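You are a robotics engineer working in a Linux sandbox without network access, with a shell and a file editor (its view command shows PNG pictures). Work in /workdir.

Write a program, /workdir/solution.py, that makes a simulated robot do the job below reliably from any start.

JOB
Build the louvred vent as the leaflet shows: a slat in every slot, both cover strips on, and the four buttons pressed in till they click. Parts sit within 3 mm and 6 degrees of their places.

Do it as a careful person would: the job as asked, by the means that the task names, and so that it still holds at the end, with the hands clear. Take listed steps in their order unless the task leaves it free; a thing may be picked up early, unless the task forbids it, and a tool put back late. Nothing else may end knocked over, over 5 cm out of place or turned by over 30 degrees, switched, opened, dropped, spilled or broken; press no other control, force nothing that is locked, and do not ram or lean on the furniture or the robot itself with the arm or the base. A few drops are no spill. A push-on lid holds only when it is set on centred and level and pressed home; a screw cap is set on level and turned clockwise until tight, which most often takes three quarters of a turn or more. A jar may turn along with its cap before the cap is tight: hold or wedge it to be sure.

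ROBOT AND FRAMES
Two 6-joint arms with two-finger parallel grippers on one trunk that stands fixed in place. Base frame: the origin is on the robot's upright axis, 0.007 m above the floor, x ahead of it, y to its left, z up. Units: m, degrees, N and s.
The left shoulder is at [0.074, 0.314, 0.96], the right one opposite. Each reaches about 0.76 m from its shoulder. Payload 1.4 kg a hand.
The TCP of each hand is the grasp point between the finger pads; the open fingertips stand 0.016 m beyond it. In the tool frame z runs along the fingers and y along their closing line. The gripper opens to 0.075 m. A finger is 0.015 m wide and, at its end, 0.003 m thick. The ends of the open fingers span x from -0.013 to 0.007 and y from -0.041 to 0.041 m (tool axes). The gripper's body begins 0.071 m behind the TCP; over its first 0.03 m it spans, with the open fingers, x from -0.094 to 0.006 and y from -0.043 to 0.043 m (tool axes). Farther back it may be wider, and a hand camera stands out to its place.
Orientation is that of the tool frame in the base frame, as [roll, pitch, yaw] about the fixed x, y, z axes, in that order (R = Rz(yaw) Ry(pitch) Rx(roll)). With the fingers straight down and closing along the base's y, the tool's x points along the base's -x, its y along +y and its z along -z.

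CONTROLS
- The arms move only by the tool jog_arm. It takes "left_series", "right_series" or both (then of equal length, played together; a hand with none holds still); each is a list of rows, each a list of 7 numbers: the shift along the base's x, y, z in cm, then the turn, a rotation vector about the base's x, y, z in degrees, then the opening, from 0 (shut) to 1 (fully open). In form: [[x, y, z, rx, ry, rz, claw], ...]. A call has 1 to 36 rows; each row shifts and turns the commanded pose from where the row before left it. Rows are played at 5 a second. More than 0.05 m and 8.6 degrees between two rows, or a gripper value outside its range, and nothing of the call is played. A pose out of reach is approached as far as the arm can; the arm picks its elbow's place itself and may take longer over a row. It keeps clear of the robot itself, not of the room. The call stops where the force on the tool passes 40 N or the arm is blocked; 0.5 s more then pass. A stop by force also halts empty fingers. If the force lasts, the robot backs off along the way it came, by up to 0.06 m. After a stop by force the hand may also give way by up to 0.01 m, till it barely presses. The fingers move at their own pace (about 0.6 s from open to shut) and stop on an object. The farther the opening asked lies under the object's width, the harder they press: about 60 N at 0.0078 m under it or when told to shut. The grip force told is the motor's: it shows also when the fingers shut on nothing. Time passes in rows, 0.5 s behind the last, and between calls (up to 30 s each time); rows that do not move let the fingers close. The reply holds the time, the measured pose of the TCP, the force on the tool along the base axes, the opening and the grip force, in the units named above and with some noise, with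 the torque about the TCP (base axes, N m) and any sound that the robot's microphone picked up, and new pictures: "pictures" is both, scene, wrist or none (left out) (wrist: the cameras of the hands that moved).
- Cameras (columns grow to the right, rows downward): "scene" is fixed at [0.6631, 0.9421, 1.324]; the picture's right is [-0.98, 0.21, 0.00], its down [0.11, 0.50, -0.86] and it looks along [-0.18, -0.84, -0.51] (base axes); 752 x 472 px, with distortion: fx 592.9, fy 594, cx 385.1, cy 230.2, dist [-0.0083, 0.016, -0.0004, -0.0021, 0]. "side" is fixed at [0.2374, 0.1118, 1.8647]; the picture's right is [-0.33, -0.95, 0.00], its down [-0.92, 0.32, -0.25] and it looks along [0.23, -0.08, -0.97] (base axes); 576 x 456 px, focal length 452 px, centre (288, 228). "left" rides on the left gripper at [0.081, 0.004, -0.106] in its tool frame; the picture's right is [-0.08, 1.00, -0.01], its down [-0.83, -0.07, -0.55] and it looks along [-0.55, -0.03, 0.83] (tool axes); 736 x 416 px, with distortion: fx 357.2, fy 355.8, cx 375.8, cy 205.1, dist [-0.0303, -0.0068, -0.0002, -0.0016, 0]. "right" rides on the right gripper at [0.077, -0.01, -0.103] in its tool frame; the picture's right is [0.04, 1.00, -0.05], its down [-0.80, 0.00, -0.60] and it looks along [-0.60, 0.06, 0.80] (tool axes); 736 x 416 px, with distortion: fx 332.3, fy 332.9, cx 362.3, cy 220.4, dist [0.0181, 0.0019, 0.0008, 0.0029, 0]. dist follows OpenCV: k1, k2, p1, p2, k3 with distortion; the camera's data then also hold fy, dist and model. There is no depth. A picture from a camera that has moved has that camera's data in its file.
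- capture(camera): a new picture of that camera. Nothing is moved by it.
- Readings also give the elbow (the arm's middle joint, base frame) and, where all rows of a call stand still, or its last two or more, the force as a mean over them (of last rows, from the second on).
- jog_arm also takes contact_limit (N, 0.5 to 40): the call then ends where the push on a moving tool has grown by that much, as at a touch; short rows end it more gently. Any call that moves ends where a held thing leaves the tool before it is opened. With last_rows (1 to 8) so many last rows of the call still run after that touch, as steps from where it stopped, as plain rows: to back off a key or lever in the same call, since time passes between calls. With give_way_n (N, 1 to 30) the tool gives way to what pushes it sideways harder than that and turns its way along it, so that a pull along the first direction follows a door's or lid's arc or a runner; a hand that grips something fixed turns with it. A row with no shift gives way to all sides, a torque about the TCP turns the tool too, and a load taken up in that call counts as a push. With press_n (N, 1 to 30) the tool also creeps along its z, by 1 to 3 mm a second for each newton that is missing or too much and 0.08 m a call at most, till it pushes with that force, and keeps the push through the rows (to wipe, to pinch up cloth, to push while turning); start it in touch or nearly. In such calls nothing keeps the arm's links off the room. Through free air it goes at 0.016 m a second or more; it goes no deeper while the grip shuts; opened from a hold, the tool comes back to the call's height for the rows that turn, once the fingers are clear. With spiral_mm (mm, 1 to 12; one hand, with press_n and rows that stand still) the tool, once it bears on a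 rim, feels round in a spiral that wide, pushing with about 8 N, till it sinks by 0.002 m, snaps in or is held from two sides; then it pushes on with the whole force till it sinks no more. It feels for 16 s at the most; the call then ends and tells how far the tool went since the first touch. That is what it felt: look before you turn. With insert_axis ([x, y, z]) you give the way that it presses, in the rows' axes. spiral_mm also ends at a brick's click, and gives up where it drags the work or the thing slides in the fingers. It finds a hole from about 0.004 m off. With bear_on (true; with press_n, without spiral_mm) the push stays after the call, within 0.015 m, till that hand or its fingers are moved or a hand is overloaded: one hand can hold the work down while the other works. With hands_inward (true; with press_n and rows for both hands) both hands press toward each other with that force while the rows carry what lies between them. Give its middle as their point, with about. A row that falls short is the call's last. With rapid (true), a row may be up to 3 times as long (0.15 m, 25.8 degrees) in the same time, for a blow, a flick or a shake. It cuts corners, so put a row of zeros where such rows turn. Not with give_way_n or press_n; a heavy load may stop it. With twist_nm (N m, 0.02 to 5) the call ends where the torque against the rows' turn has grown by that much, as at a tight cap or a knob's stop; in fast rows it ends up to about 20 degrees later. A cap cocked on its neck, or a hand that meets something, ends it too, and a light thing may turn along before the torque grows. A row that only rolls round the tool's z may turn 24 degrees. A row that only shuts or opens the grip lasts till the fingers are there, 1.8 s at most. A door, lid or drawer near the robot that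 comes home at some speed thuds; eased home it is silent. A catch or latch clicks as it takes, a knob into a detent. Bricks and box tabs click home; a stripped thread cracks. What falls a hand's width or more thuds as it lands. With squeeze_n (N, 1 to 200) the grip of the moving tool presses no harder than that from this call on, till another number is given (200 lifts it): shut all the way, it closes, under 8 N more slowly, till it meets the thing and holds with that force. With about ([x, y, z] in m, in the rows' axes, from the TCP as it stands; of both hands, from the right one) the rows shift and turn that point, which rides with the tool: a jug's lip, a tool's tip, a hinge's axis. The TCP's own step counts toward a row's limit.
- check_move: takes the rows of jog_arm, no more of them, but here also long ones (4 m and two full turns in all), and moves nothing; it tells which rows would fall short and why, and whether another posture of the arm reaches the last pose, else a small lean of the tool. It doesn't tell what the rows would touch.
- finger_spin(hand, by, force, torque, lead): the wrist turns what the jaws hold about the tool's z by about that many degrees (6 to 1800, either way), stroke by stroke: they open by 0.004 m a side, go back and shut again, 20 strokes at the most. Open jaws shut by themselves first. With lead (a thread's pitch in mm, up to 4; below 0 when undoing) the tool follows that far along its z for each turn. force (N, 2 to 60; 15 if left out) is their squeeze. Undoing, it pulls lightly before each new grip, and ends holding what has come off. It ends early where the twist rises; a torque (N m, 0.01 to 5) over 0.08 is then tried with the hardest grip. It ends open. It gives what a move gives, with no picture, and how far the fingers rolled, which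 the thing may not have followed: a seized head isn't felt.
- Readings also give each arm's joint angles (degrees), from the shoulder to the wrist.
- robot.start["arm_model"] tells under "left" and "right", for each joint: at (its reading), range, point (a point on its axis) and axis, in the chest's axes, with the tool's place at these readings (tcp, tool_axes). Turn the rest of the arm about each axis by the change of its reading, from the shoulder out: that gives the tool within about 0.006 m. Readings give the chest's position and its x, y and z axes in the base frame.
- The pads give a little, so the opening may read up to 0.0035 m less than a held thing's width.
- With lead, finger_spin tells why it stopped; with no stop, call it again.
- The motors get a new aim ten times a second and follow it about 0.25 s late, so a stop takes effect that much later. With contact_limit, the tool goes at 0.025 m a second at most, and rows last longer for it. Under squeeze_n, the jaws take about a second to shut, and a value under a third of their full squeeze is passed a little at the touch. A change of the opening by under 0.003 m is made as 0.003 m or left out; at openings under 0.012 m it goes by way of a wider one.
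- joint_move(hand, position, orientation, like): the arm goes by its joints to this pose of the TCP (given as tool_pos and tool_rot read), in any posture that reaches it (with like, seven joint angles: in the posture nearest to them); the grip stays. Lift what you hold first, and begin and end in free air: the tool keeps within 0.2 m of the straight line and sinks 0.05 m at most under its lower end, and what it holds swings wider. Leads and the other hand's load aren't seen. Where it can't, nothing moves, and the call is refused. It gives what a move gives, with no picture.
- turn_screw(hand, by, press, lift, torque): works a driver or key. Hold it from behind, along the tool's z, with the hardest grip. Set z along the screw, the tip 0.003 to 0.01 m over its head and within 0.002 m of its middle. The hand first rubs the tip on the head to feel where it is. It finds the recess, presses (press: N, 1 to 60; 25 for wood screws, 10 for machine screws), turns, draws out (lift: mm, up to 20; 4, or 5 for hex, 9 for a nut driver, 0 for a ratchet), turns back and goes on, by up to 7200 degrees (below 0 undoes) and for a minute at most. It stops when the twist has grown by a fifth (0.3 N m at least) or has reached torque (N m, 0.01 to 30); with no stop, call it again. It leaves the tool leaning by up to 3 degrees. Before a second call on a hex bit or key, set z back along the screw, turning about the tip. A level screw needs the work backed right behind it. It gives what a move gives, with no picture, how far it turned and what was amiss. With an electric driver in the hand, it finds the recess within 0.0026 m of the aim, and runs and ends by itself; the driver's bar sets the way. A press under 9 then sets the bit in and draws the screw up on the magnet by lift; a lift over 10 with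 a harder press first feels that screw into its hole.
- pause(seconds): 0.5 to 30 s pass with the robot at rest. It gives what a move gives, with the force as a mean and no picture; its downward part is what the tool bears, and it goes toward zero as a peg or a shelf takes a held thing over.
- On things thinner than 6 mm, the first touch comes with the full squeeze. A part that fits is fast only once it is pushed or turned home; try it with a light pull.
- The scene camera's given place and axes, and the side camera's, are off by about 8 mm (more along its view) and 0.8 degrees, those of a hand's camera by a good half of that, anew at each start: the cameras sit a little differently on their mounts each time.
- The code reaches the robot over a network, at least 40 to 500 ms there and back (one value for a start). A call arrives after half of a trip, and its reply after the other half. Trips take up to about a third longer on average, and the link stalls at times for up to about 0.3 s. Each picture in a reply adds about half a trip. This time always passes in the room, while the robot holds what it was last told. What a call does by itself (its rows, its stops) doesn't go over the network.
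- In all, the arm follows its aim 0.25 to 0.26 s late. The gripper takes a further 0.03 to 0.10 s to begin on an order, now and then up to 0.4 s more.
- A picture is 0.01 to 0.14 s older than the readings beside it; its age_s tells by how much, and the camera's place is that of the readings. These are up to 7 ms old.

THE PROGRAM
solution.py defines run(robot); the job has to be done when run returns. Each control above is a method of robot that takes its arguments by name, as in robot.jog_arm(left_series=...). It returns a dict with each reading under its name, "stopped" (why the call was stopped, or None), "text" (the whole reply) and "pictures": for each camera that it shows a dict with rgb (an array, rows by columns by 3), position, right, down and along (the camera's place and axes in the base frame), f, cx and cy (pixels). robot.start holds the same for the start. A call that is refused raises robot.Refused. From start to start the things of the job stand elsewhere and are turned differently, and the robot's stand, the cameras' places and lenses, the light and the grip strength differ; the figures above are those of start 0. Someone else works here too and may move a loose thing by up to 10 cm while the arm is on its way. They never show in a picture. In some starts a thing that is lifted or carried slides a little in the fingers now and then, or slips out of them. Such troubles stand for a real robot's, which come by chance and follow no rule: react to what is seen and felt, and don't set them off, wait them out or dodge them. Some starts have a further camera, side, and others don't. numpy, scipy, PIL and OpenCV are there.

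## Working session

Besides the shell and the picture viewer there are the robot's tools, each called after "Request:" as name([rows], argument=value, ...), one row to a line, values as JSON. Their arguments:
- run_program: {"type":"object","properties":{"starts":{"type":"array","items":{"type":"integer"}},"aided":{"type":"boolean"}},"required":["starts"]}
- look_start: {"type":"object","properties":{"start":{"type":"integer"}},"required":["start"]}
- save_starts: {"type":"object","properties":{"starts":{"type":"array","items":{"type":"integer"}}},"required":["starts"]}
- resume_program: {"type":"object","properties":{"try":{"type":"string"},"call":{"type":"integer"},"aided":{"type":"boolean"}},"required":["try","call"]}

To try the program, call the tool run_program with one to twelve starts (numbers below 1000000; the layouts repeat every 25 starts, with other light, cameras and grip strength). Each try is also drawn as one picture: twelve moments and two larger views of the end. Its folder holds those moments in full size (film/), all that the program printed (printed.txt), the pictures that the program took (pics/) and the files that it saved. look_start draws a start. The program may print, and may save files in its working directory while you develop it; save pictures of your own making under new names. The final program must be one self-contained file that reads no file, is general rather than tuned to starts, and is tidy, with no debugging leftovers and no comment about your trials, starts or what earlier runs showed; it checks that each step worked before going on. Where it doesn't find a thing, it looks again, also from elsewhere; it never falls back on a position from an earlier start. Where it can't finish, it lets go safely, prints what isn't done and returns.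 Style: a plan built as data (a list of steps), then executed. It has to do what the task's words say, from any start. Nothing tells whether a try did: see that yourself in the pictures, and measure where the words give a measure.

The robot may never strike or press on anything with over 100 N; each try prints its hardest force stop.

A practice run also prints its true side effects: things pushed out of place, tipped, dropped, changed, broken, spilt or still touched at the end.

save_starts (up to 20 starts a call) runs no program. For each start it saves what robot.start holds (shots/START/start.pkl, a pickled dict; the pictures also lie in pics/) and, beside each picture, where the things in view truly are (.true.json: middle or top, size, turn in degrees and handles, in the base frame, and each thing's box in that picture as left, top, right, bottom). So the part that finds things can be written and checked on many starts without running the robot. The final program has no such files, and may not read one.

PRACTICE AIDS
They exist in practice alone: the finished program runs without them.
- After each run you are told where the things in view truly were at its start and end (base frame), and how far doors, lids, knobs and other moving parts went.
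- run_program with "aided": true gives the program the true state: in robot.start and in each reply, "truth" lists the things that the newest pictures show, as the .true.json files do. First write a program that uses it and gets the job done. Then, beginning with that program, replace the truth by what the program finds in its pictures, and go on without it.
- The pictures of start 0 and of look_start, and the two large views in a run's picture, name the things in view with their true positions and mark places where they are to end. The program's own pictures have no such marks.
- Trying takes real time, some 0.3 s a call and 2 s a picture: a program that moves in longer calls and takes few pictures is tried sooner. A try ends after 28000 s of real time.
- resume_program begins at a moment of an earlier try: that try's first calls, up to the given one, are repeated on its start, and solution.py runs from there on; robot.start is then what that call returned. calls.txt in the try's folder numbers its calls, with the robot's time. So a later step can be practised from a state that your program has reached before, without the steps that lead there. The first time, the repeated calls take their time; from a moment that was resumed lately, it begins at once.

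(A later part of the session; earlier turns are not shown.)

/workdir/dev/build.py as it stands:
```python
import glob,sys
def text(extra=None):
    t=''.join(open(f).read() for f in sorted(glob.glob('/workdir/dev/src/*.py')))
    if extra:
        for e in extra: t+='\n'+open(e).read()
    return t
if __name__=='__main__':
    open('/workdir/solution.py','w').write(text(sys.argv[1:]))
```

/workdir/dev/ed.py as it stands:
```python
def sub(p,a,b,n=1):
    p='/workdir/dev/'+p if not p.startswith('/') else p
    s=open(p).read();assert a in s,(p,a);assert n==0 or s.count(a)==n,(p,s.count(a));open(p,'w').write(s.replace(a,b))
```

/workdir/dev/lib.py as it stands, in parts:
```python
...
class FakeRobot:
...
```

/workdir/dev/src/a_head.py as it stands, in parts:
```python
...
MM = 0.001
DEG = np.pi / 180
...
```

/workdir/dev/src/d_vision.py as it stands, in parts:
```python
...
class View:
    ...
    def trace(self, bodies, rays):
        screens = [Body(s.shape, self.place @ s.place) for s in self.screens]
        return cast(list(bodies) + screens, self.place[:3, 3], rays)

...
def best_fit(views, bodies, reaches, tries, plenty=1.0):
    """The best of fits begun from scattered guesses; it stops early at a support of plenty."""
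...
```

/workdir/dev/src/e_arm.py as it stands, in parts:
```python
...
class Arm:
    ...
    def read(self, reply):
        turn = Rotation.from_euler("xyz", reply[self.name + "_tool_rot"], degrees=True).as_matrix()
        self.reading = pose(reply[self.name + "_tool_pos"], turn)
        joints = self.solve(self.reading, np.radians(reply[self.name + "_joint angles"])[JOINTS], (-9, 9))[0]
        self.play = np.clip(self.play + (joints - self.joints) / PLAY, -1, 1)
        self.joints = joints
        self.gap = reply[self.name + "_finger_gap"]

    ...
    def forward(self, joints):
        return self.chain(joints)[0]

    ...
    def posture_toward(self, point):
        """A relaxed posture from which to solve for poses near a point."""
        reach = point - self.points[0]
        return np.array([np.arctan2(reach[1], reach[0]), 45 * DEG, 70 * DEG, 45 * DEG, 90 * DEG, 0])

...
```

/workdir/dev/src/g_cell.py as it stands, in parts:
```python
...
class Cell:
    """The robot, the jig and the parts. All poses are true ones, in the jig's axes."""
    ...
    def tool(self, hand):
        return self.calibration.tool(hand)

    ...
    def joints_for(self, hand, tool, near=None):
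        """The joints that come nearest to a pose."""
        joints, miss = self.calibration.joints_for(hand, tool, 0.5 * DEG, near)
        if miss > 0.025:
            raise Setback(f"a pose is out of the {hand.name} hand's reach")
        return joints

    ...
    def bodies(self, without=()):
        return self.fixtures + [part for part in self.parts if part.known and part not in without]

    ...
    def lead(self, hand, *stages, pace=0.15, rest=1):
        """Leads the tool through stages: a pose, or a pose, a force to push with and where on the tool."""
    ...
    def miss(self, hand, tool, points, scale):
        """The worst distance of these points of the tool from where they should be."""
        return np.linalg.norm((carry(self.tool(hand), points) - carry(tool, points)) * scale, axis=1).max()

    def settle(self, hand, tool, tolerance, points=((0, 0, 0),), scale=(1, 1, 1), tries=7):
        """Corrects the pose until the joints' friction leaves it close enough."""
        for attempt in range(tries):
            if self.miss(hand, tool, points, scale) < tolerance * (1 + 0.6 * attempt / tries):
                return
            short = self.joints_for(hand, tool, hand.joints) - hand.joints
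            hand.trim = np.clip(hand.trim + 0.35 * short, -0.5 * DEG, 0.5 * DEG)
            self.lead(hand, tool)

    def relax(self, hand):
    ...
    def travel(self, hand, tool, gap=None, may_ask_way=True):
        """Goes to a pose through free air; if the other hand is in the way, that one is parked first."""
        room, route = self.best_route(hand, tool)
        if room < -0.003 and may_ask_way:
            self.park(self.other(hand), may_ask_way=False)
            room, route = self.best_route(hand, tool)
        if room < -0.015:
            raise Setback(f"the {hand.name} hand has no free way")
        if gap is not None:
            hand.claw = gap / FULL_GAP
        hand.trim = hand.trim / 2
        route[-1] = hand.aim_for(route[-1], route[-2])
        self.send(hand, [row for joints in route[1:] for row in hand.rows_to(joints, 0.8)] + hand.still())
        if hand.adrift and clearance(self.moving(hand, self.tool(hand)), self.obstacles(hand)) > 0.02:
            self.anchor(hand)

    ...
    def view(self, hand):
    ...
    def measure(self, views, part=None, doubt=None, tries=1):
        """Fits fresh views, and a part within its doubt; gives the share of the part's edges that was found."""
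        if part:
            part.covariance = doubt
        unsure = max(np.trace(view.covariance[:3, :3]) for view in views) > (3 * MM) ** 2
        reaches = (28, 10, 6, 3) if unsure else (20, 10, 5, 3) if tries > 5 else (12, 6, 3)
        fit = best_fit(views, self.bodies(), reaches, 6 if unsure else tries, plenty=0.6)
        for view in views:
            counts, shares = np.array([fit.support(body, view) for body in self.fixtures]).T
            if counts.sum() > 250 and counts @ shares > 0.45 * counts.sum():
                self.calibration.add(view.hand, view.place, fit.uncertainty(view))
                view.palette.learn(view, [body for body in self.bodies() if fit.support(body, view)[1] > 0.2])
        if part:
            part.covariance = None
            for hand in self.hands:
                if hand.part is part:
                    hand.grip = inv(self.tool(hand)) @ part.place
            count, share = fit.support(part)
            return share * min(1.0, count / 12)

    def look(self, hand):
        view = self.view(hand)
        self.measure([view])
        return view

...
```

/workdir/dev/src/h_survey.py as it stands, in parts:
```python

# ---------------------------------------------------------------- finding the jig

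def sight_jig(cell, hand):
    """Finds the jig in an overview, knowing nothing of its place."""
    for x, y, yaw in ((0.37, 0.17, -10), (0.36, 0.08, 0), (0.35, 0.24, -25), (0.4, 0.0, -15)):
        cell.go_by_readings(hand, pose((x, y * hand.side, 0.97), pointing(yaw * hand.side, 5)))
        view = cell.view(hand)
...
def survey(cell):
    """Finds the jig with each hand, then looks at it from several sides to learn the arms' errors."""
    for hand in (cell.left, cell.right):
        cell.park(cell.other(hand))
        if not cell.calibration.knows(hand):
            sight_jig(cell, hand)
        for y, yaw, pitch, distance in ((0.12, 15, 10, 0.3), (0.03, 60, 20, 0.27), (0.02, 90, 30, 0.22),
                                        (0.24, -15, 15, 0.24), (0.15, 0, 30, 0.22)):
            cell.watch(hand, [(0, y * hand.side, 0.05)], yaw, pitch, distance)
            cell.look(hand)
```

```bash
cd /workdir && python3 - <<'E'
exec(open('/workdir/dev/ed.py').read())
sub('src/h_survey.py','''            cell.look(hand)
''','''            cell.look(hand)
        heading = hand.posture_toward(cell.calibration.jig[:3, 3])[0]
        cell.travel(hand, cell.calibration.tool(hand, np.r_[heading, STRETCHED]))
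        cell.look(hand)
''')
sub('src/h_survey.py','''finding the jig

''','''finding the jig

STRETCHED = np.radians([60, 33, 66, 90, 0])


''')
sub('src/g_cell.py','''        unsure = max(np.trace(view.covariance[:3, :3]) for view in views) > (3 * MM) ** 2
        reaches = (28, 10, 6, 3) if unsure else (20, 10, 5, 3) if tries > 5 else (12, 6, 3)
        fit = best_fit(views, self.bodies(), reaches, 6 if unsure else tries, plenty=0.6)
''','''        unsure = max(np.trace(view.covariance[:3, :3]) for view in views) > (2.5 * MM) ** 2
        reaches = (28, 10, 6, 3) if unsure else (20, 10, 5, 3) if tries > 5 else (12, 6, 3)
        fit = best_fit(views, self.bodies(), reaches, max(tries, 6 * unsure), plenty=0.6)
''')
sub('src/g_cell.py','''    def settle(self, hand, tool, tolerance, points=((0, 0, 0),), scale=(1, 1, 1), tries=7):
        """Corrects the pose until the joints' friction leaves it close enough."""
        for attempt in range(tries):
            if self.miss(hand, tool, points, scale) < tolerance * (1 + 0.6 * attempt / tries):
                return
            short = self.joints_for(hand, tool, hand.joints) - hand.joints
            hand.trim = np.clip(hand.trim + 0.35 * short, -0.5 * DEG, 0.5 * DEG)
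            self.lead(hand, tool)
''','''    def settle(self, hand, tool, tolerance, points=((0, 0, 0),), scale=(1, 1, 1), tries=6):
        """Corrects the pose until the joints' friction leaves it close enough."""
        for attempt in range(tries):
            if self.miss(hand, tool, points, scale) < tolerance * (1 + 0.6 * attempt / tries):
                return
            short = self.joints_for(hand, tool, hand.joints) - hand.joints
            hand.trim = hand.trim + 0.25 * short * min(1, 1.5 * DEG / np.abs(short).max())
            self.lead(hand, tool)
''')
sub('src/g_cell.py','''        hand.trim = hand.trim / 2
''','''        hand.trim = np.zeros(6)
''')
E
python3 - <<'E'
exec(open('/workdir/dev/lib.py').read())
c=Cell(FakeRobot(pickle.load(open('/workdir/shots/0/start.pkl','rb'))))
for h in c.hands: print(h.name,np.degrees(h.posture_toward(np.array([.55,0,.8]))),h.forward(h.posture_toward(np.array([.55,0,.8])))[:3,3],h.axes[0],np.degrees(h.limits))
E
```

```text
left [-31.47  45.    70.    45.    90.     0.  ] [0.48 0.56 0.86] [ 0.  0. -1.] [[-148.  -88.   20.  -88.    2. -118.]
 [ 173.  118.  175.   88.  178.  118.]]
right [31.48 45.   70.   45.   90.    0.  ] [ 0.48 -0.04  0.86] [0. 0. 1.] [[-148.  -88.   20.  -88.    2. -118.]
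 [ 173.  118.  175.   88.  178.  118.]]
```

```bash
cd /workdir && wc -l dev/src/*.py && cat dev/cfg.txt
```

```text
   80 dev/src/a_head.py
  130 dev/src/b_solids.py
  140 dev/src/c_parts.py
  282 dev/src/d_vision.py
   73 dev/src/d_wsearch.py
  123 dev/src/e_arm.py
  145 dev/src/f_hands.py
  311 dev/src/g_cell.py
   41 dev/src/h_survey.py
  121 dev/src/h_take.py
  151 dev/src/i_slats.py
  108 dev/src/j_strips.py
   98 dev/src/k_buttons.py
   41 dev/src/z_plan.py
 1844 total
dict(extra='x_reach.py')
```

```bash
cd /workdir && cat dev/src/a_head.py dev/src/b_solids.py dev/src/c_parts.py dev/src/e_arm.py dev/src/f_hands.py
```

```text
"""Builds the louvred vent: seven slats, two cover strips, four buttons.

All places are measured with the hand cameras by fitting solid models of the
parts to the edges in the pictures. The arms are soft, so every part is led
home by touch, with light pushes against the faces that guide it.
"""
import collections
import itertools
import re

import cv2
import numpy as np
from scipy.linalg import block_diag
from scipy.spatial import ConvexHull
from scipy.spatial.transform import Rotation

MM = 0.001
DEG = np.pi / 180
X, Y, Z = np.eye(3)


# ---------------------------------------------------------------- poses

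def unit(v):
    return v / np.linalg.norm(v, axis=-1, keepdims=True)


def rot(vector):
    return cv2.Rodrigues(np.asarray(vector, float))[0]


def rotvec(matrix):
    axis = (matrix - matrix.T)[[2, 0, 1], [1, 2, 0]] / 2
    sine, cosine = np.linalg.norm(axis), (np.trace(matrix) - 1) / 2
    if cosine < -0.9:
        return Rotation.from_matrix(matrix).as_rotvec()
    return axis * np.arctan2(sine, cosine) / max(sine, 1e-12)


def squared(axes):
    """The rotation nearest to three rounded axes."""
    return Rotation.from_matrix(np.array(axes).T).as_matrix()


def pose(position=(0, 0, 0), rotation=None):
    t = np.eye(4)
    t[:3, 3] = position
    if rotation is not None:
        t[:3, :3] = rotation
    return t


def inv(t):
    return pose(-t[:3, :3].T @ t[:3, 3], t[:3, :3].T)


def carry(t, points):
    return np.asarray(points, float) @ t[:3, :3].T + t[:3, 3]


def nudge(t, twist):
    """The pose shifted by twist[:3] and turned in place by twist[3:]."""
    return pose(t[:3, 3] + twist[:3], rot(twist[3:]) @ t[:3, :3])


def offset(t, origin):
    """The twist that nudges origin to t."""
    return np.r_[t[:3, 3] - origin[:3, 3], rotvec(t[:3, :3] @ origin[:3, :3].T)]


def cross_matrix(v):
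    return np.array([[0, -v[2], v[1]], [v[2], 0, -v[0]], [-v[1], v[0], 0]])


def spread(shift_mm, turn_deg, axes=None):
    """Covariance of a twist from its deviations along and about three axes."""
    s = np.r_[np.ones(3) * shift_mm * MM, np.ones(3) * turn_deg * DEG]
    both = np.kron(np.eye(2), np.eye(3) if axes is None else axes)
    return both @ np.diag(s ** 2) @ both.T


# ---------------------------------------------------------------- solid models

NOTHING, BOARD, RED, COVER, PALE, BEECH, TABLE, HOLE, ROBOT, FINGER = range(10)


class Solid:
    """A convex piece, given by its corners in mm."""

    def __init__(self, corners, material, rounded=False):
        self.corners = np.array(corners, float) * MM
        self.material = material
        self.middle = self.corners.mean(axis=0)
        self.radius = np.linalg.norm(self.corners - self.middle, axis=1).max()
        hull = ConvexHull(self.corners)
        _, first, face = np.unique(np.round(hull.equations, 5) + 0.0, axis=0,
                                   return_index=True, return_inverse=True)
        self.planes = hull.equations[first]
        self.edges = []
        for i, (simplex, neighbours) in enumerate(zip(hull.simplices, hull.neighbors)):
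            for k, j in enumerate(neighbours):
                a, b = self.planes[face[i], :3], self.planes[face[j], :3]
                if i < j and a @ b < 0.99999:
                    outline_only = material == FINGER or rounded and a @ b > 0.6
                    self.edges.append((*self.corners[np.delete(simplex, k)], a, b, outline_only))


def box(xs, ys, zs, material):
    return Solid([(x, y, z) for x in xs for y in ys for z in zs], material)


def lathe(x, y, profile, material, sides=16):
    """A turned piece about an upright axis; profile lists (radius, height)."""
    angles = np.arange(sides) * 2 * np.pi / sides
    return Solid([(x + r * np.cos(a), y + r * np.sin(a), z) for r, z in profile for a in angles],
                 material, rounded=True)


def hole(x, y, z, radius):
    return lathe(x, y, [(radius, z - 0.03), (radius, z + 0.03)], HOLE)


def clipped(polygon, *limits):
    """The part of a convex polygon where normal . point <= level for all limits."""
    for normal, level in limits:
        points, polygon = np.array(polygon, float), []
        for p, q in zip(points, np.roll(points, -1, axis=0)):
            a, b = p @ normal - level, q @ normal - level
            if a <= 0:
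                polygon.append(p)
            if a * b < 0:
                polygon.append(p + (q - p) * a / (a - b))
    return polygon


def along_edges(solids, spacing):
    """Rows of: a point on an edge, the step to the next, the two faces' normals, outline only."""
    rows = []
    for solid in solids:
        for p, q, a, b, outline_only in solid.edges:
            count = max(1, int(round(np.linalg.norm(q - p) / spacing)))
            rows += [np.r_[p + (q - p) * (i + 0.5) / count, (q - p) / count, a, b, outline_only]
                     for i in range(count)]
    return np.array(rows).reshape(-1, 13)


class Shape:
    """Solids that move together, with points along their edges."""

    def __init__(self, solids, spacing=2 * MM):
        self.solids = solids
        rows = along_edges([s for s in solids if s.material not in (ROBOT, TABLE)], spacing)
        self.points, self.steps, self.side_a, self.side_b = np.split(rows[:, :12], 4, axis=1)
        self.soft = rows[:, 12] > 0
        self.hard = [s for s in solids if s.material != HOLE]
        feelers = np.concatenate([s.corners for s in self.hard] + [along_edges(self.hard, 5 * MM)[:, :3]])
        self.feelers = feelers[np.unique(np.round(feelers / (2 * MM)), axis=0, return_index=True)[1]]
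        self.middles = np.array([s.middle for s in self.hard])
        self.radii = np.array([s.radius for s in self.hard])


class Body:
    """A shape at a place; with a covariance, the fit may move it."""

    def __init__(self, shape, place=None, covariance=None):
        self.shape = shape
        self.place = np.eye(4) if place is None else place
        self.covariance = covariance


def cast(bodies, eye, rays):
    """First hits of unit rays: distance, material, normal and index of the body."""
    count = len(rays)
    depth = np.full(count, 9.0)
    material = np.zeros(count, int)
    normal = np.zeros((count, 3))
    owner = np.full(count, -1)
    for index, body in enumerate(bodies):
        turn = body.place[:3, :3]
        origin, local = carry(inv(body.place), eye), rays @ turn
        for solid in body.shape.solids:
            towards = unit(solid.corners - origin)
            axis = unit(towards.mean(axis=0))
            cone = (towards @ axis).min()
            near = np.flatnonzero(local @ axis >= cone) if cone > 0 else np.arange(count)
            if not len(near):
                continue
            slope = local[near] @ solid.planes[:, :3].T + 1e-12
            t = -(solid.planes[:, :3] @ origin + solid.planes[:, 3]) / slope
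            entries = np.where(slope < 0, t, -9)
            entry = entries.max(axis=1)
            hit = (entry <= np.where(slope > 0, t, 9).min(axis=1)) & (entry > 0) & (entry < depth[near])
            near = near[hit]
            depth[near], material[near], owner[near] = entry[hit], solid.material, index
            normal[near] = solid.planes[entries[hit].argmax(axis=1), :3] @ turn.T
    return depth, material, normal, owner



def clearance(some, others, enough=0.03):
    """About how far two groups of bodies are apart; below zero they overlap."""
    for a, b in [(a, b) for a in some for b in others]:
        for probe, target in ((a, b), (b, a)):
            points = carry(inv(target.place) @ probe.place, probe.shape.feelers)
            shape = target.shape
            outside = np.maximum(points.min(axis=0) - shape.middles, shape.middles - points.max(axis=0))
            for i in np.flatnonzero(np.linalg.norm(np.maximum(outside, 0), axis=1) - shape.radii < enough):
                planes = shape.hard[i].planes
                enough = min(enough, (points @ planes[:, :3].T + planes[:, 3]).max(axis=1).min())
    return enough

# ---------------------------------------------------------------- the kit
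# Sizes in mm. The jig's axes: origin on the board under the frame's middle,
# x along the slats away from the robot, y to the left, z up.

PIXEL_CENTRE = 0.5
FRAME_TOP = 41.8
TABLE_TOP = -7.0
SLOT_ANGLE = 49.5 * DEG
SLOT_DOWN = np.array([0, np.cos(SLOT_ANGLE), -np.sin(SLOT_ANGLE)])
SLOT_FACE = np.array([0, np.sin(SLOT_ANGLE), np.cos(SLOT_ANGLE)])
SLOT_MIDDLES = [np.array([0, 32.0 * k - 0.2, 22.7]) for k in range(-3, 4)]
SLAT_SIZE = np.array([148.6, 6.4, 41.4])
STRIP_SIZE = np.array([29.8, 276.0, 9.6])
RAIL_X, PIN_Y, BUTTON_Y = 82.0, 55.0, 118.0
BUTTON_HEAD, BUTTON_STEM, BUTTON_TOP = 16.0, 20.0, 12.7
FINGERTIP = np.array([7.0, 0.0, 16.0])     # the fingers' front corner, in the tool's axes
SIGHT = np.array([-np.sin(18 * DEG), 0, np.cos(18 * DEG)])     # a hand camera's clearest line, in the tool's axes
FIELD = np.array([0.85, 0.47])


def frame_solids():
    face, down = SLOT_FACE[1:], SLOT_DOWN[1:]
    outline = [(-138, 0), (138, 0), (138, FRAME_TOP), (-138, FRAME_TOP)]
    walls = [middle[1:] @ face for middle in SLOT_MIDDLES] + [1e3]
    teeth = [clipped(outline, (face, walls[0] - 3.85))]
    for k, middle in enumerate(SLOT_MIDDLES):
        lower, upper = walls[k] - 3.85, walls[k] + 3.85
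        lip = (upper - FRAME_TOP * face[1]) / face[0] + 2.3
        teeth.append(clipped(outline, (-face, -upper), (face, walls[k + 1] - 3.85), ((-1, 0), -lip)))
        teeth.append(clipped(outline, (face, upper), (-face, -lower), (-down, -(middle[1:] @ down + 21))))
    solids = []
    for s in (-1, 1):
        solids.append(box((s * 75.1, s * 95), (-138, 138), (0, FRAME_TOP), RED))
        solids.append(box((-67.1, 67.1), (s * 118.2, s * 138), (0, FRAME_TOP), RED))
        solids += [Solid([(s * x, y, z) for x in (67.1, 75.1) for y, z in tooth], RED) for tooth in teeth]
        for t in (-1, 1):
            solids.append(hole(s * RAIL_X, t * BUTTON_Y, FRAME_TOP, 4.3))
            pin = [(3, FRAME_TOP), (3, FRAME_TOP + 5.3), (1.2, FRAME_TOP + 9.3)]
            solids.append(lathe(s * RAIL_X, t * PIN_Y, pin, BEECH, 12))
    return solids


def jig_solids():
    solids = [box((-170, 149.5), (-400, 400), (-0.2, 0), BOARD),
              box((-170, 149.5), (-400, 400), (TABLE_TOP, -0.2), TABLE),
              box((-220, 220), (-460, 460), (-40, TABLE_TOP), TABLE),
              box((-99.5, 79.5), (-366, -338.6), (0, 24), PALE)]
    for s in (-1, 1):
        solids += [box((s * 69.8, s * 107.5), (t * 112.8, t * 150.5), (0, 7.8), PALE) for t in (-1, 1)]
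        solids.append(box((s * 43.1, s * 56.9), (167.5, 388.5), (0, 19.4), PALE))
        solids.append(box((s * 90 - 15, s * 90 - 5), (-295, -178), (0, 7.8), PALE))
    return solids


def strip_solids():
    x, y, z = STRIP_SIZE / 2
    return [box((-x, x), (-y, y), (-z, z), COVER)] + [
        hole(0, t * along, s * z, radius) for s in (-1, 1) for t in (-1, 1)
        for along, radius in ((BUTTON_Y, 4.55), (PIN_Y, 3.3))]


def button_solids():
    """A button about the middle of its head's underside, stem down."""
    head = [(8, 0), (8, 6.5), (7.4, 9), (6, 11.2), (3.5, BUTTON_TOP)]
    stem = [(4, 0), (4, 3 - BUTTON_STEM), (3.3, 1 - BUTTON_STEM), (2, -BUTTON_STEM)]
    return [lathe(0, 0, head, BEECH, 20), lathe(0, 0, stem, BEECH, 12)]


def finger_solids(side, material, margin):
    """A finger of the shut gripper, in the tool's axes."""
    sections = [[(x + margin * dx, side * (y + margin * dy), z + margin * (z > 0))
                 for x, y, dx, dy in ((7, inner, 1, -1), (7, outer, 1, 1), (back, inner, -1, -1),
                                      (back, inner + thickness, -1, 1))]
                for z, inner, outer, back, thickness in ((16, 0, 2.7, -4.3, 1.5), (-11, 1.2, 7.6, -33.6, 1.5),
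                                                         (-42, 0.5, 20.5, -62, 1.5), (-72, 0, 28, -94, 20))]
    return [Solid(a + b, material) for a, b in zip(sections, sections[1:])]


def palm_solids():
    camera = [(x, y, z) for x, z in ((101, -92), (60, -118), (114, -113), (76, -141)) for y in (-26, 26)]
    return [box((-96, 8), (-45, 45), (-135, -69), ROBOT), box((-80, -8), (-36, 36), (-260, -135), ROBOT),
            box((0, 76), (-22, 22), (-160, -122), ROBOT), Solid(camera, ROBOT)]


FRAME = Shape(frame_solids())
JIG = Shape(jig_solids())
BACKDROP = Shape([box((215, 400), (-250, 250), (-40, 20), TABLE), box((260, 400), (-250, 250), (20, 300), TABLE)])
SLAT = Shape([box(*np.outer(SLAT_SIZE / 2, (-1, 1)), PALE)])
STRIP = Shape(strip_solids())
BUTTON = Shape(button_solids(), 1 * MM)
PALM = Shape(palm_solids())
JAWS = [Shape(finger_solids(side, ROBOT, 1.0)) for side in (-1, 1)]
FINGERTIPS = [Shape(finger_solids(side, FINGER, 0.0)[:2]) for side in (-1, 1)]
FINGER_ROOTS = Shape([box((-100, 12), (-90, 90), (-80, -36), ROBOT)])


RACK_PLACES = [pose(np.array([0, 182.2 + 32 * k, 26.8]) * MM) for k in range(7)]
BLOCK_PLACES = [pose(np.array([x, -352.3, 24]) * MM) for x in (-85, -35, 15, 65)]
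STRIP_STORE = np.array([0, -240, 13]) * MM
SLOT_PLACES = [pose(middle * MM, np.c_[X, SLOT_FACE, -SLOT_DOWN]) for middle in SLOT_MIDDLES]
STRIP_PLACES = [pose(np.array([x, 0, FRAME_TOP + STRIP_SIZE[2] / 2]) * MM) for x in (RAIL_X, -RAIL_X)]
BUTTON_PLACES = [pose(np.array([x, y, FRAME_TOP + STRIP_SIZE[2]]) * MM)
                 for x in (RAIL_X, -RAIL_X) for y in (BUTTON_Y, -BUTTON_Y)]
HALF_TURNS = [np.eye(4)] + [pose(rotation=rot(axis * np.pi)) for axis in (X, Y, Z)]


class Kind:
    """A kind of loose part and its seats in the vent, with beads (x, y, z, radius) that fill it.

    Turned by lying it has its length along x; tilts says how far it may pitch and roll from there.
    """

    def __init__(self, name, shape, size, seats, tint, beads, lying, tilts):
        self.name, self.shape, self.size, self.seats, self.tint = name, shape, np.array(size) * MM, seats, tint
        self.beads, self.lying, self.tilts = np.array(beads) * MM, rot(lying * np.pi / 2), np.radians(tilts)

    def apart(self, one, other):
        """How far the part's points move from one place to another; a turn that changes nothing doesn't count."""
        if self.shape is BUTTON:
            return np.linalg.norm(carry(one, self.beads[-4:, :3]) - carry(other, self.beads[-4:, :3]), axis=1).max()
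        corners = self.shape.solids[0].corners
        return min(np.linalg.norm(carry(one @ turn, corners) - carry(other, corners), axis=1).max()
                   for turn in HALF_TURNS)


def beads_in(size):
    radius = size.min() / 2
    return [(*middle, radius) for middle in itertools.product(
        *(np.linspace(radius - side / 2, side / 2 - radius, int(np.ceil(side / 10))) for side in size))]


BUTTON_BEADS = [(x, y, 4, 4) for x in (-3, 3) for y in (-3, 3)] + [(0, 0, z, 4) for z in (9, -4, -10, -16)]
SLATS = Kind("slat", SLAT, SLAT_SIZE, SLOT_PLACES, PALE, beads_in(SLAT_SIZE), X, (15, 50))
STRIPS = Kind("strip", STRIP, STRIP_SIZE, STRIP_PLACES, RED, beads_in(STRIP_SIZE), Z, (8, 20))
BUTTONS = Kind("button", BUTTON, [BUTTON_HEAD] * 3, BUTTON_PLACES, PALE, BUTTON_BEADS, Y, (60, 1))


def gripper(tool, gap, fingers=JAWS):
    return [Body(shape, tool @ pose(Y * side * gap / 2)) for side, shape in zip((-1, 1), fingers)] + [Body(PALM, tool)]


# ---------------------------------------------------------------- arms

JOINTS = [0, 1, 3, 4, 5, 6]
FULL_GAP = 0.075
SLACK = np.array([0.15, 0.42, 0.3, 0.3, 0.22, 0.22]) * DEG     # how far friction holds a joint back
STIFFNESS = np.array([80.0, 80.0, 80.0, 10.0, 10.0, 10.0])     # N m per radian
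PLAY = 0.13 * DEG
BACKLASH = np.array([0.13, 0.02, 0.01, 0.0, 0.05, 0.03]) * DEG
DROOP = np.array([0, 0.15, 0, 0, 0, 0]) * DEG
ROW_UNITS = np.repeat([0.01, DEG], 3)
DOWN = np.diag([-1.0, 1.0, -1.0])


def pointing(yaw=0.0, pitch=0.0):
    """The tool pointing down, then pitched forward and turned left (degrees)."""
    return rot(Z * yaw * DEG) @ rot(-Y * pitch * DEG) @ DOWN


class Arm:
    """One arm's kinematics in the base frame, its readings, and what it was last told."""

    def __init__(self, name, start):
        self.name, self.side = name, 1 if name == "left" else -1
        model = start["arm_model"][name]
        chest = pose(start["chest position"], squared(start["chest axes"]))
        self.rest = np.radians(model["at"])[JOINTS]
        self.limits = np.radians(model["range"])[JOINTS].T
        self.limits[0, 2] = 20 * DEG     # a straighter elbow follows its aim poorly
        self.points = carry(chest, np.array(model["point"])[JOINTS])
        self.axes = unit(np.array(model["axis"])[JOINTS]) @ chest[:3, :3].T
        self.rest_tool = chest @ pose(model["tcp"], squared(model["tool_axes"]))
        self.joints, self.play = self.rest, np.zeros(6)
        self.read(start)
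        self.lose_aim()
        self.claw = min(1.0, self.gap / FULL_GAP)

    def lose_aim(self):
        """Takes the arm to be aimed at where it stands, for want of better knowledge."""
        self.aim, self.told = self.joints, self.forward(self.joints)
        self.trim, self.adrift = np.zeros(6), True

    def read(self, reply):
        turn = Rotation.from_euler("xyz", reply[self.name + "_tool_rot"], degrees=True).as_matrix()
        self.reading = pose(reply[self.name + "_tool_pos"], turn)
        joints = self.solve(self.reading, np.radians(reply[self.name + "_joint angles"])[JOINTS], (-9, 9))[0]
        self.play = np.clip(self.play + (joints - self.joints) / PLAY, -1, 1)
        self.joints = joints
        self.gap = reply[self.name + "_finger_gap"]

    def chain(self, joints):
        """The tool's pose, and a point and the direction of each joint's axis."""
        turn, shift, points, axes = np.eye(3), np.zeros(3), [], []
        for point, axis, angle in zip(self.points, self.axes, joints - self.rest):
            points.append(turn @ point + shift)
            axes.append(turn @ axis)
            turn = turn @ rot(axis * angle)
            shift = points[-1] - turn @ point
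        return pose(shift, turn) @ self.rest_tool, np.array(points), np.array(axes)

    def forward(self, joints):
        return self.chain(joints)[0]

    def jacobian(self, joints):
        tool, points, axes = self.chain(joints)
        return tool, np.c_[np.cross(axes, tool[:3, 3] - points), axes].T

    def weights(self, joints):
        """Roughly the torque that the arm's weight puts on each joint."""
        tool, points, axes = self.chain(joints)
        places = np.array([(points[1] + points[2]) / 2, (points[2] + points[3]) / 2, points[3], points[4],
                           points[5], carry(tool, [-0.04, 0, -0.1])])
        borne = np.array([1.2, 1.2, 0.45, 0.4, 0.4, 0.6]) * (np.array([1, 2, 2, 3, 4, 5]) >= np.arange(6)[:, None])
        levers = borne @ places - borne.sum(axis=1)[:, None] * points
        return 9.81 * np.sum(np.cross(levers, -Z) * axes, axis=1)

    def solve(self, tool, joints, limits):
        """The joints within the limits that come nearest to a pose, and by how much they miss it."""
        scale = np.array([1, 1, 1, 0.2, 0.2, 0.2])
        for _ in range(30):
            here, jacobian = self.jacobian(joints)
            error = offset(tool, here) * scale
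            if np.linalg.norm(error) < 1e-5:
                break
            jacobian = jacobian * scale[:, None]
            for _ in range(2):
                step = np.linalg.solve(jacobian.T @ jacobian + 1e-5 * np.eye(6), jacobian.T @ error)
                jacobian = jacobian * np.where(step < 0, joints > limits[0], joints < limits[1])
            before, joints = joints, np.clip(joints + step * min(1, 0.5 / (np.abs(step).max() + 1e-12)), *limits)
            if np.abs(joints - before).max() < 1e-4 and np.linalg.norm(error) > 1e-3:
                break
        return joints, np.linalg.norm(error)

    def posture_toward(self, point):
        """A relaxed posture from which to solve for poses near a point."""
        reach = point - self.points[0]
        return np.array([np.arctan2(reach[1], reach[0]), 45 * DEG, 70 * DEG, 45 * DEG, 90 * DEG, 0])

    def aim_for(self, joints, before):
        """Where to aim, coming from before, for friction and backlash to leave the arm at these joints."""
        way = np.tanh((joints - before) / (0.08 * DEG))
        return joints + DROOP + self.trim + SLACK * way + BACKLASH * (way - np.abs(way) * self.play)

    def rows_to(self, joints, pace):
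        """Rows that lead the aim to these joints, starting and ending gently; the robot heeds two decimals."""
        joints = np.clip(joints, self.limits[0] - [0, 0, 5 * DEG, 0, 0, 0], self.limits[1])
        marks = [self.forward(self.aim + (joints - self.aim) * s) for s in np.linspace(0, 1, 7)]
        moves = np.array([offset(b, a) for a, b in zip(marks, marks[1:])])
        need = 6 * max(np.linalg.norm(moves[:, :3], axis=1).max() / (0.04 * pace),
                       np.linalg.norm(moves[:, 3:], axis=1).max() / (7.5 * DEG * pace))
        count = int(np.ceil(need + 1e-9))
        shares = np.ones(count) if count < 3 else np.r_[0.35, 0.7, np.ones(count - 2), 0.65, 0.3]
        rows = []
        for share in np.cumsum(shares) / shares.sum():
            row = np.round(offset(self.forward(self.aim + (joints - self.aim) * share), self.told) / ROW_UNITS, 2)
            self.told = nudge(self.told, row * ROW_UNITS)
            rows.append([*row.tolist(), self.claw])
        self.aim = joints
        return rows

    def still(self, count=1):
        return [[0.0] * 6 + [self.claw]] * count


# ---------------------------------------------------------------- calibration
# A hand's errors, in rows of six: joint offsets, sag per N m, backlash, the twist about the shoulder
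# by which the arm was trued up, and its camera's twist about the TCP.

TWIST_UNITS = np.repeat([MM, DEG], 3)
ERROR_UNITS = np.vstack([np.full((3, 6), DEG), TWIST_UNITS, TWIST_UNITS])
USUAL_ERRORS = ERROR_UNITS * [[0, 0.3, 0.1, 0, 0, 0], [0, 0.035, 0.01, 0.37, 0.7, 0],
                              -BACKLASH / DEG, [0] * 6, [-0.6, 0, -1, 0, -0.1, 0]]
ERROR_RANGES = ERROR_UNITS * [[1.3, 0.7, 0.5, 3.7, 1.4, 3.7], [0.001, 0.02, 0.02, 0.2, 0.3, 0.001],
                              [0.04, 0.04, 0.04, 0.05, 0.06, 0.06], [30, 30, 30, 3, 3, 3], [0.6] * 3 + [0.4] * 3]
JIG_RANGES = TWIST_UNITS * [300, 300, 100, 0.2, 0.2, 30]
TRUEING_LIMIT = 0.15     # near full stretch the trueing shrinks, so that it turns no joint by more than this
UNMODELLED = spread(0.45, 0.12)


def swing(arm, turn=np.eye(3)):
    """Takes a twist in turned axes to the twist that it gives at the end of a lever arm."""
    return np.block([[turn, -cross_matrix(arm) @ turn], [np.zeros((3, 3)), turn]])


class Hand(Arm):
    """An arm with its camera, the errors of its readings, and the part it holds."""

    def __init__(self, name, start):
        super().__init__(name, start)
        self.firmness, self.usual = self.foreknowledge()
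        self.errors = self.usual.copy()
        self.palette = Palette()
        self.mount = self.find_mount(start["pictures"][name])
        self.part, self.grip, self.width = None, None, 0.0

    def foreknowledge(self):
        """How firmly and where the errors are expected: they cancel for a tool that points down ahead of the arm."""
        firmness = np.diag(ERROR_RANGES.ravel() ** -2)
        pull = firmness @ USUAL_ERRORS.ravel()
        for place in itertools.product((0.25, 0.45), [self.points[0, 1]], (0.78, 0.95)):
            joints, _ = self.solve(pose(place, DOWN), self.posture_toward(np.array(place)), self.limits)
            rates = self.jacobian(joints)[1][:3] @ self.influences(joints, np.zeros(6)) / (1.5 * MM)
            firmness[:24, :24] += rates.T @ rates
        return firmness, np.linalg.solve(firmness, pull)

    def find_mount(self, picture):
        """Where the camera sits on the tool, from the fingertips' outline in its picture."""
        told = inv(self.reading) @ camera_pose(picture)
        view = View(picture, self.palette, told, spread(4, 0.4), [Body(FINGER_ROOTS, inv(told))])
        best_fit([view], gripper(np.eye(4), self.gap, FINGERTIPS)[:2], (20, 10, 4), tries=5)
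        return view.place

    def influences(self, joints, play):
        """How each of the arm's errors turns the joints."""
        tool, jacobian = self.jacobian(joints)
        trueing = np.linalg.solve(jacobian + 1e-9 * np.eye(6), swing(tool[:3, 3] - self.points[1]))
        return np.hstack([np.eye(6), np.diag(self.weights(joints)), np.diag(play), trueing])

    def deviation(self, influences):
        """How far the joints are from their readings, and how that changes with the errors."""
        rates = influences.copy()
        trueing = rates[:, 18:] @ self.errors[18:24]
        most = np.abs(trueing).argmax()
        if abs(trueing[most]) > TRUEING_LIMIT:
            share = TRUEING_LIMIT / abs(trueing[most])
            rates[:, 18:] = share * (rates[:, 18:] - np.outer(trueing / trueing[most], rates[most, 18:]))
            trueing = share * trueing
        return rates[:, :18] @ self.errors[:18] + trueing, rates

    def error_at(self, joints):
        return self.deviation(self.influences(joints, self.play))[0]

    def camera_on_tool(self):
        return nudge(np.eye(4), self.errors[24:]) @ self.mount


class Calibration:
    """The jig's place and both hands' errors, fitted to all that the cameras have seen."""

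    def __init__(self, hands):
        self.hands = hands
        self.jig = np.eye(4)
        self.sightings = []
        self.firmness = block_diag(np.diag(JIG_RANGES ** -2), *(hand.firmness for hand in hands))
        self.covariance = np.linalg.inv(self.firmness)

    def knows(self, hand):
        return any(sighting[0] is hand for sighting in self.sightings)

    def tool(self, hand, joints=None):
        """Where the tool truly is, in the jig's axes."""
        joints = hand.joints if joints is None else joints
        return inv(self.jig) @ hand.forward(joints + hand.error_at(joints))

    def joints_for(self, hand, tool, margin, near=None):
        """The readings, a margin inside their limits, that bring the tool nearest to a pose; and its miss."""
        goal = self.jig @ tool
        joints = hand.posture_toward(goal[:3, 3]) if near is None else near
        error = hand.error_at(joints)
        for _ in range(2):
            limits = hand.limits + [np.maximum(error + margin, 0), np.minimum(error - margin, 0)]
            true, miss = hand.solve(goal, joints + error, limits)
            if miss > 0.03:
                return true - error, miss
            error = hand.error_at(true - hand.error_at(true - error))
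            joints = true - error
        return joints, miss

    def camera(self, hand, joints, influences):
        """The camera's pose in the jig's axes, and how it moves with each unknown."""
        error, by_error = hand.deviation(influences)
        tool, jacobian = hand.jacobian(joints + error)
        camera = tool @ hand.camera_on_tool()
        arm, first = camera[:3, 3] - tool[:3, 3], 6 + 30 * self.hands.index(hand)
        rates = np.zeros((6, len(self.firmness)))
        rates[:, :6] = -swing(camera[:3, 3] - self.jig[:3, 3])
        rates[:, first:first + 30] = np.hstack([swing(arm) @ jacobian @ by_error, swing(arm, tool[:3, :3])])
        return inv(self.jig) @ camera, np.kron(np.eye(2), self.jig[:3, :3].T) @ rates

    def expect(self, hand):
        """Where the hand's camera should be now, and the covariance of that."""
        camera, rates = self.camera(hand, hand.joints, hand.influences(hand.joints, hand.play))
        return camera, rates @ self.covariance @ rates.T + UNMODELLED

    def add(self, hand, seen, covariance):
        if not self.sightings:
            self.jig = self.expect(hand)[0] @ inv(seen)
        self.sightings.append((hand, hand.joints, hand.influences(hand.joints, hand.play), seen,
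                               np.linalg.inv(covariance + UNMODELLED)))
        for trust in (1e4, 1e3, 100, 20) if len(self.sightings) < 20 else (60, 20):
            self.refit(trust)

    def refit(self, trust):
        tilt = np.cross(Z, self.jig[:3, 2])
        strain = np.r_[0, 0, 0, tilt, np.ravel([hand.errors - hand.usual for hand in self.hands])]
        normal, pull = self.firmness.copy(), -self.firmness @ strain
        for hand, joints, influences, seen, weight in self.sightings:
            camera, rates = self.camera(hand, joints, influences)
            error = offset(seen, camera)
            weight = weight / (1 + error @ weight @ error / trust)
            normal += rates.T @ weight @ rates
            pull += rates.T @ weight @ error
        self.covariance = np.linalg.inv(normal)
        step = self.covariance @ pull
        self.jig = nudge(self.jig, step[:6])
        for hand, change in zip(self.hands, step[6:].reshape(-1, 30)):
            hand.errors += change
```

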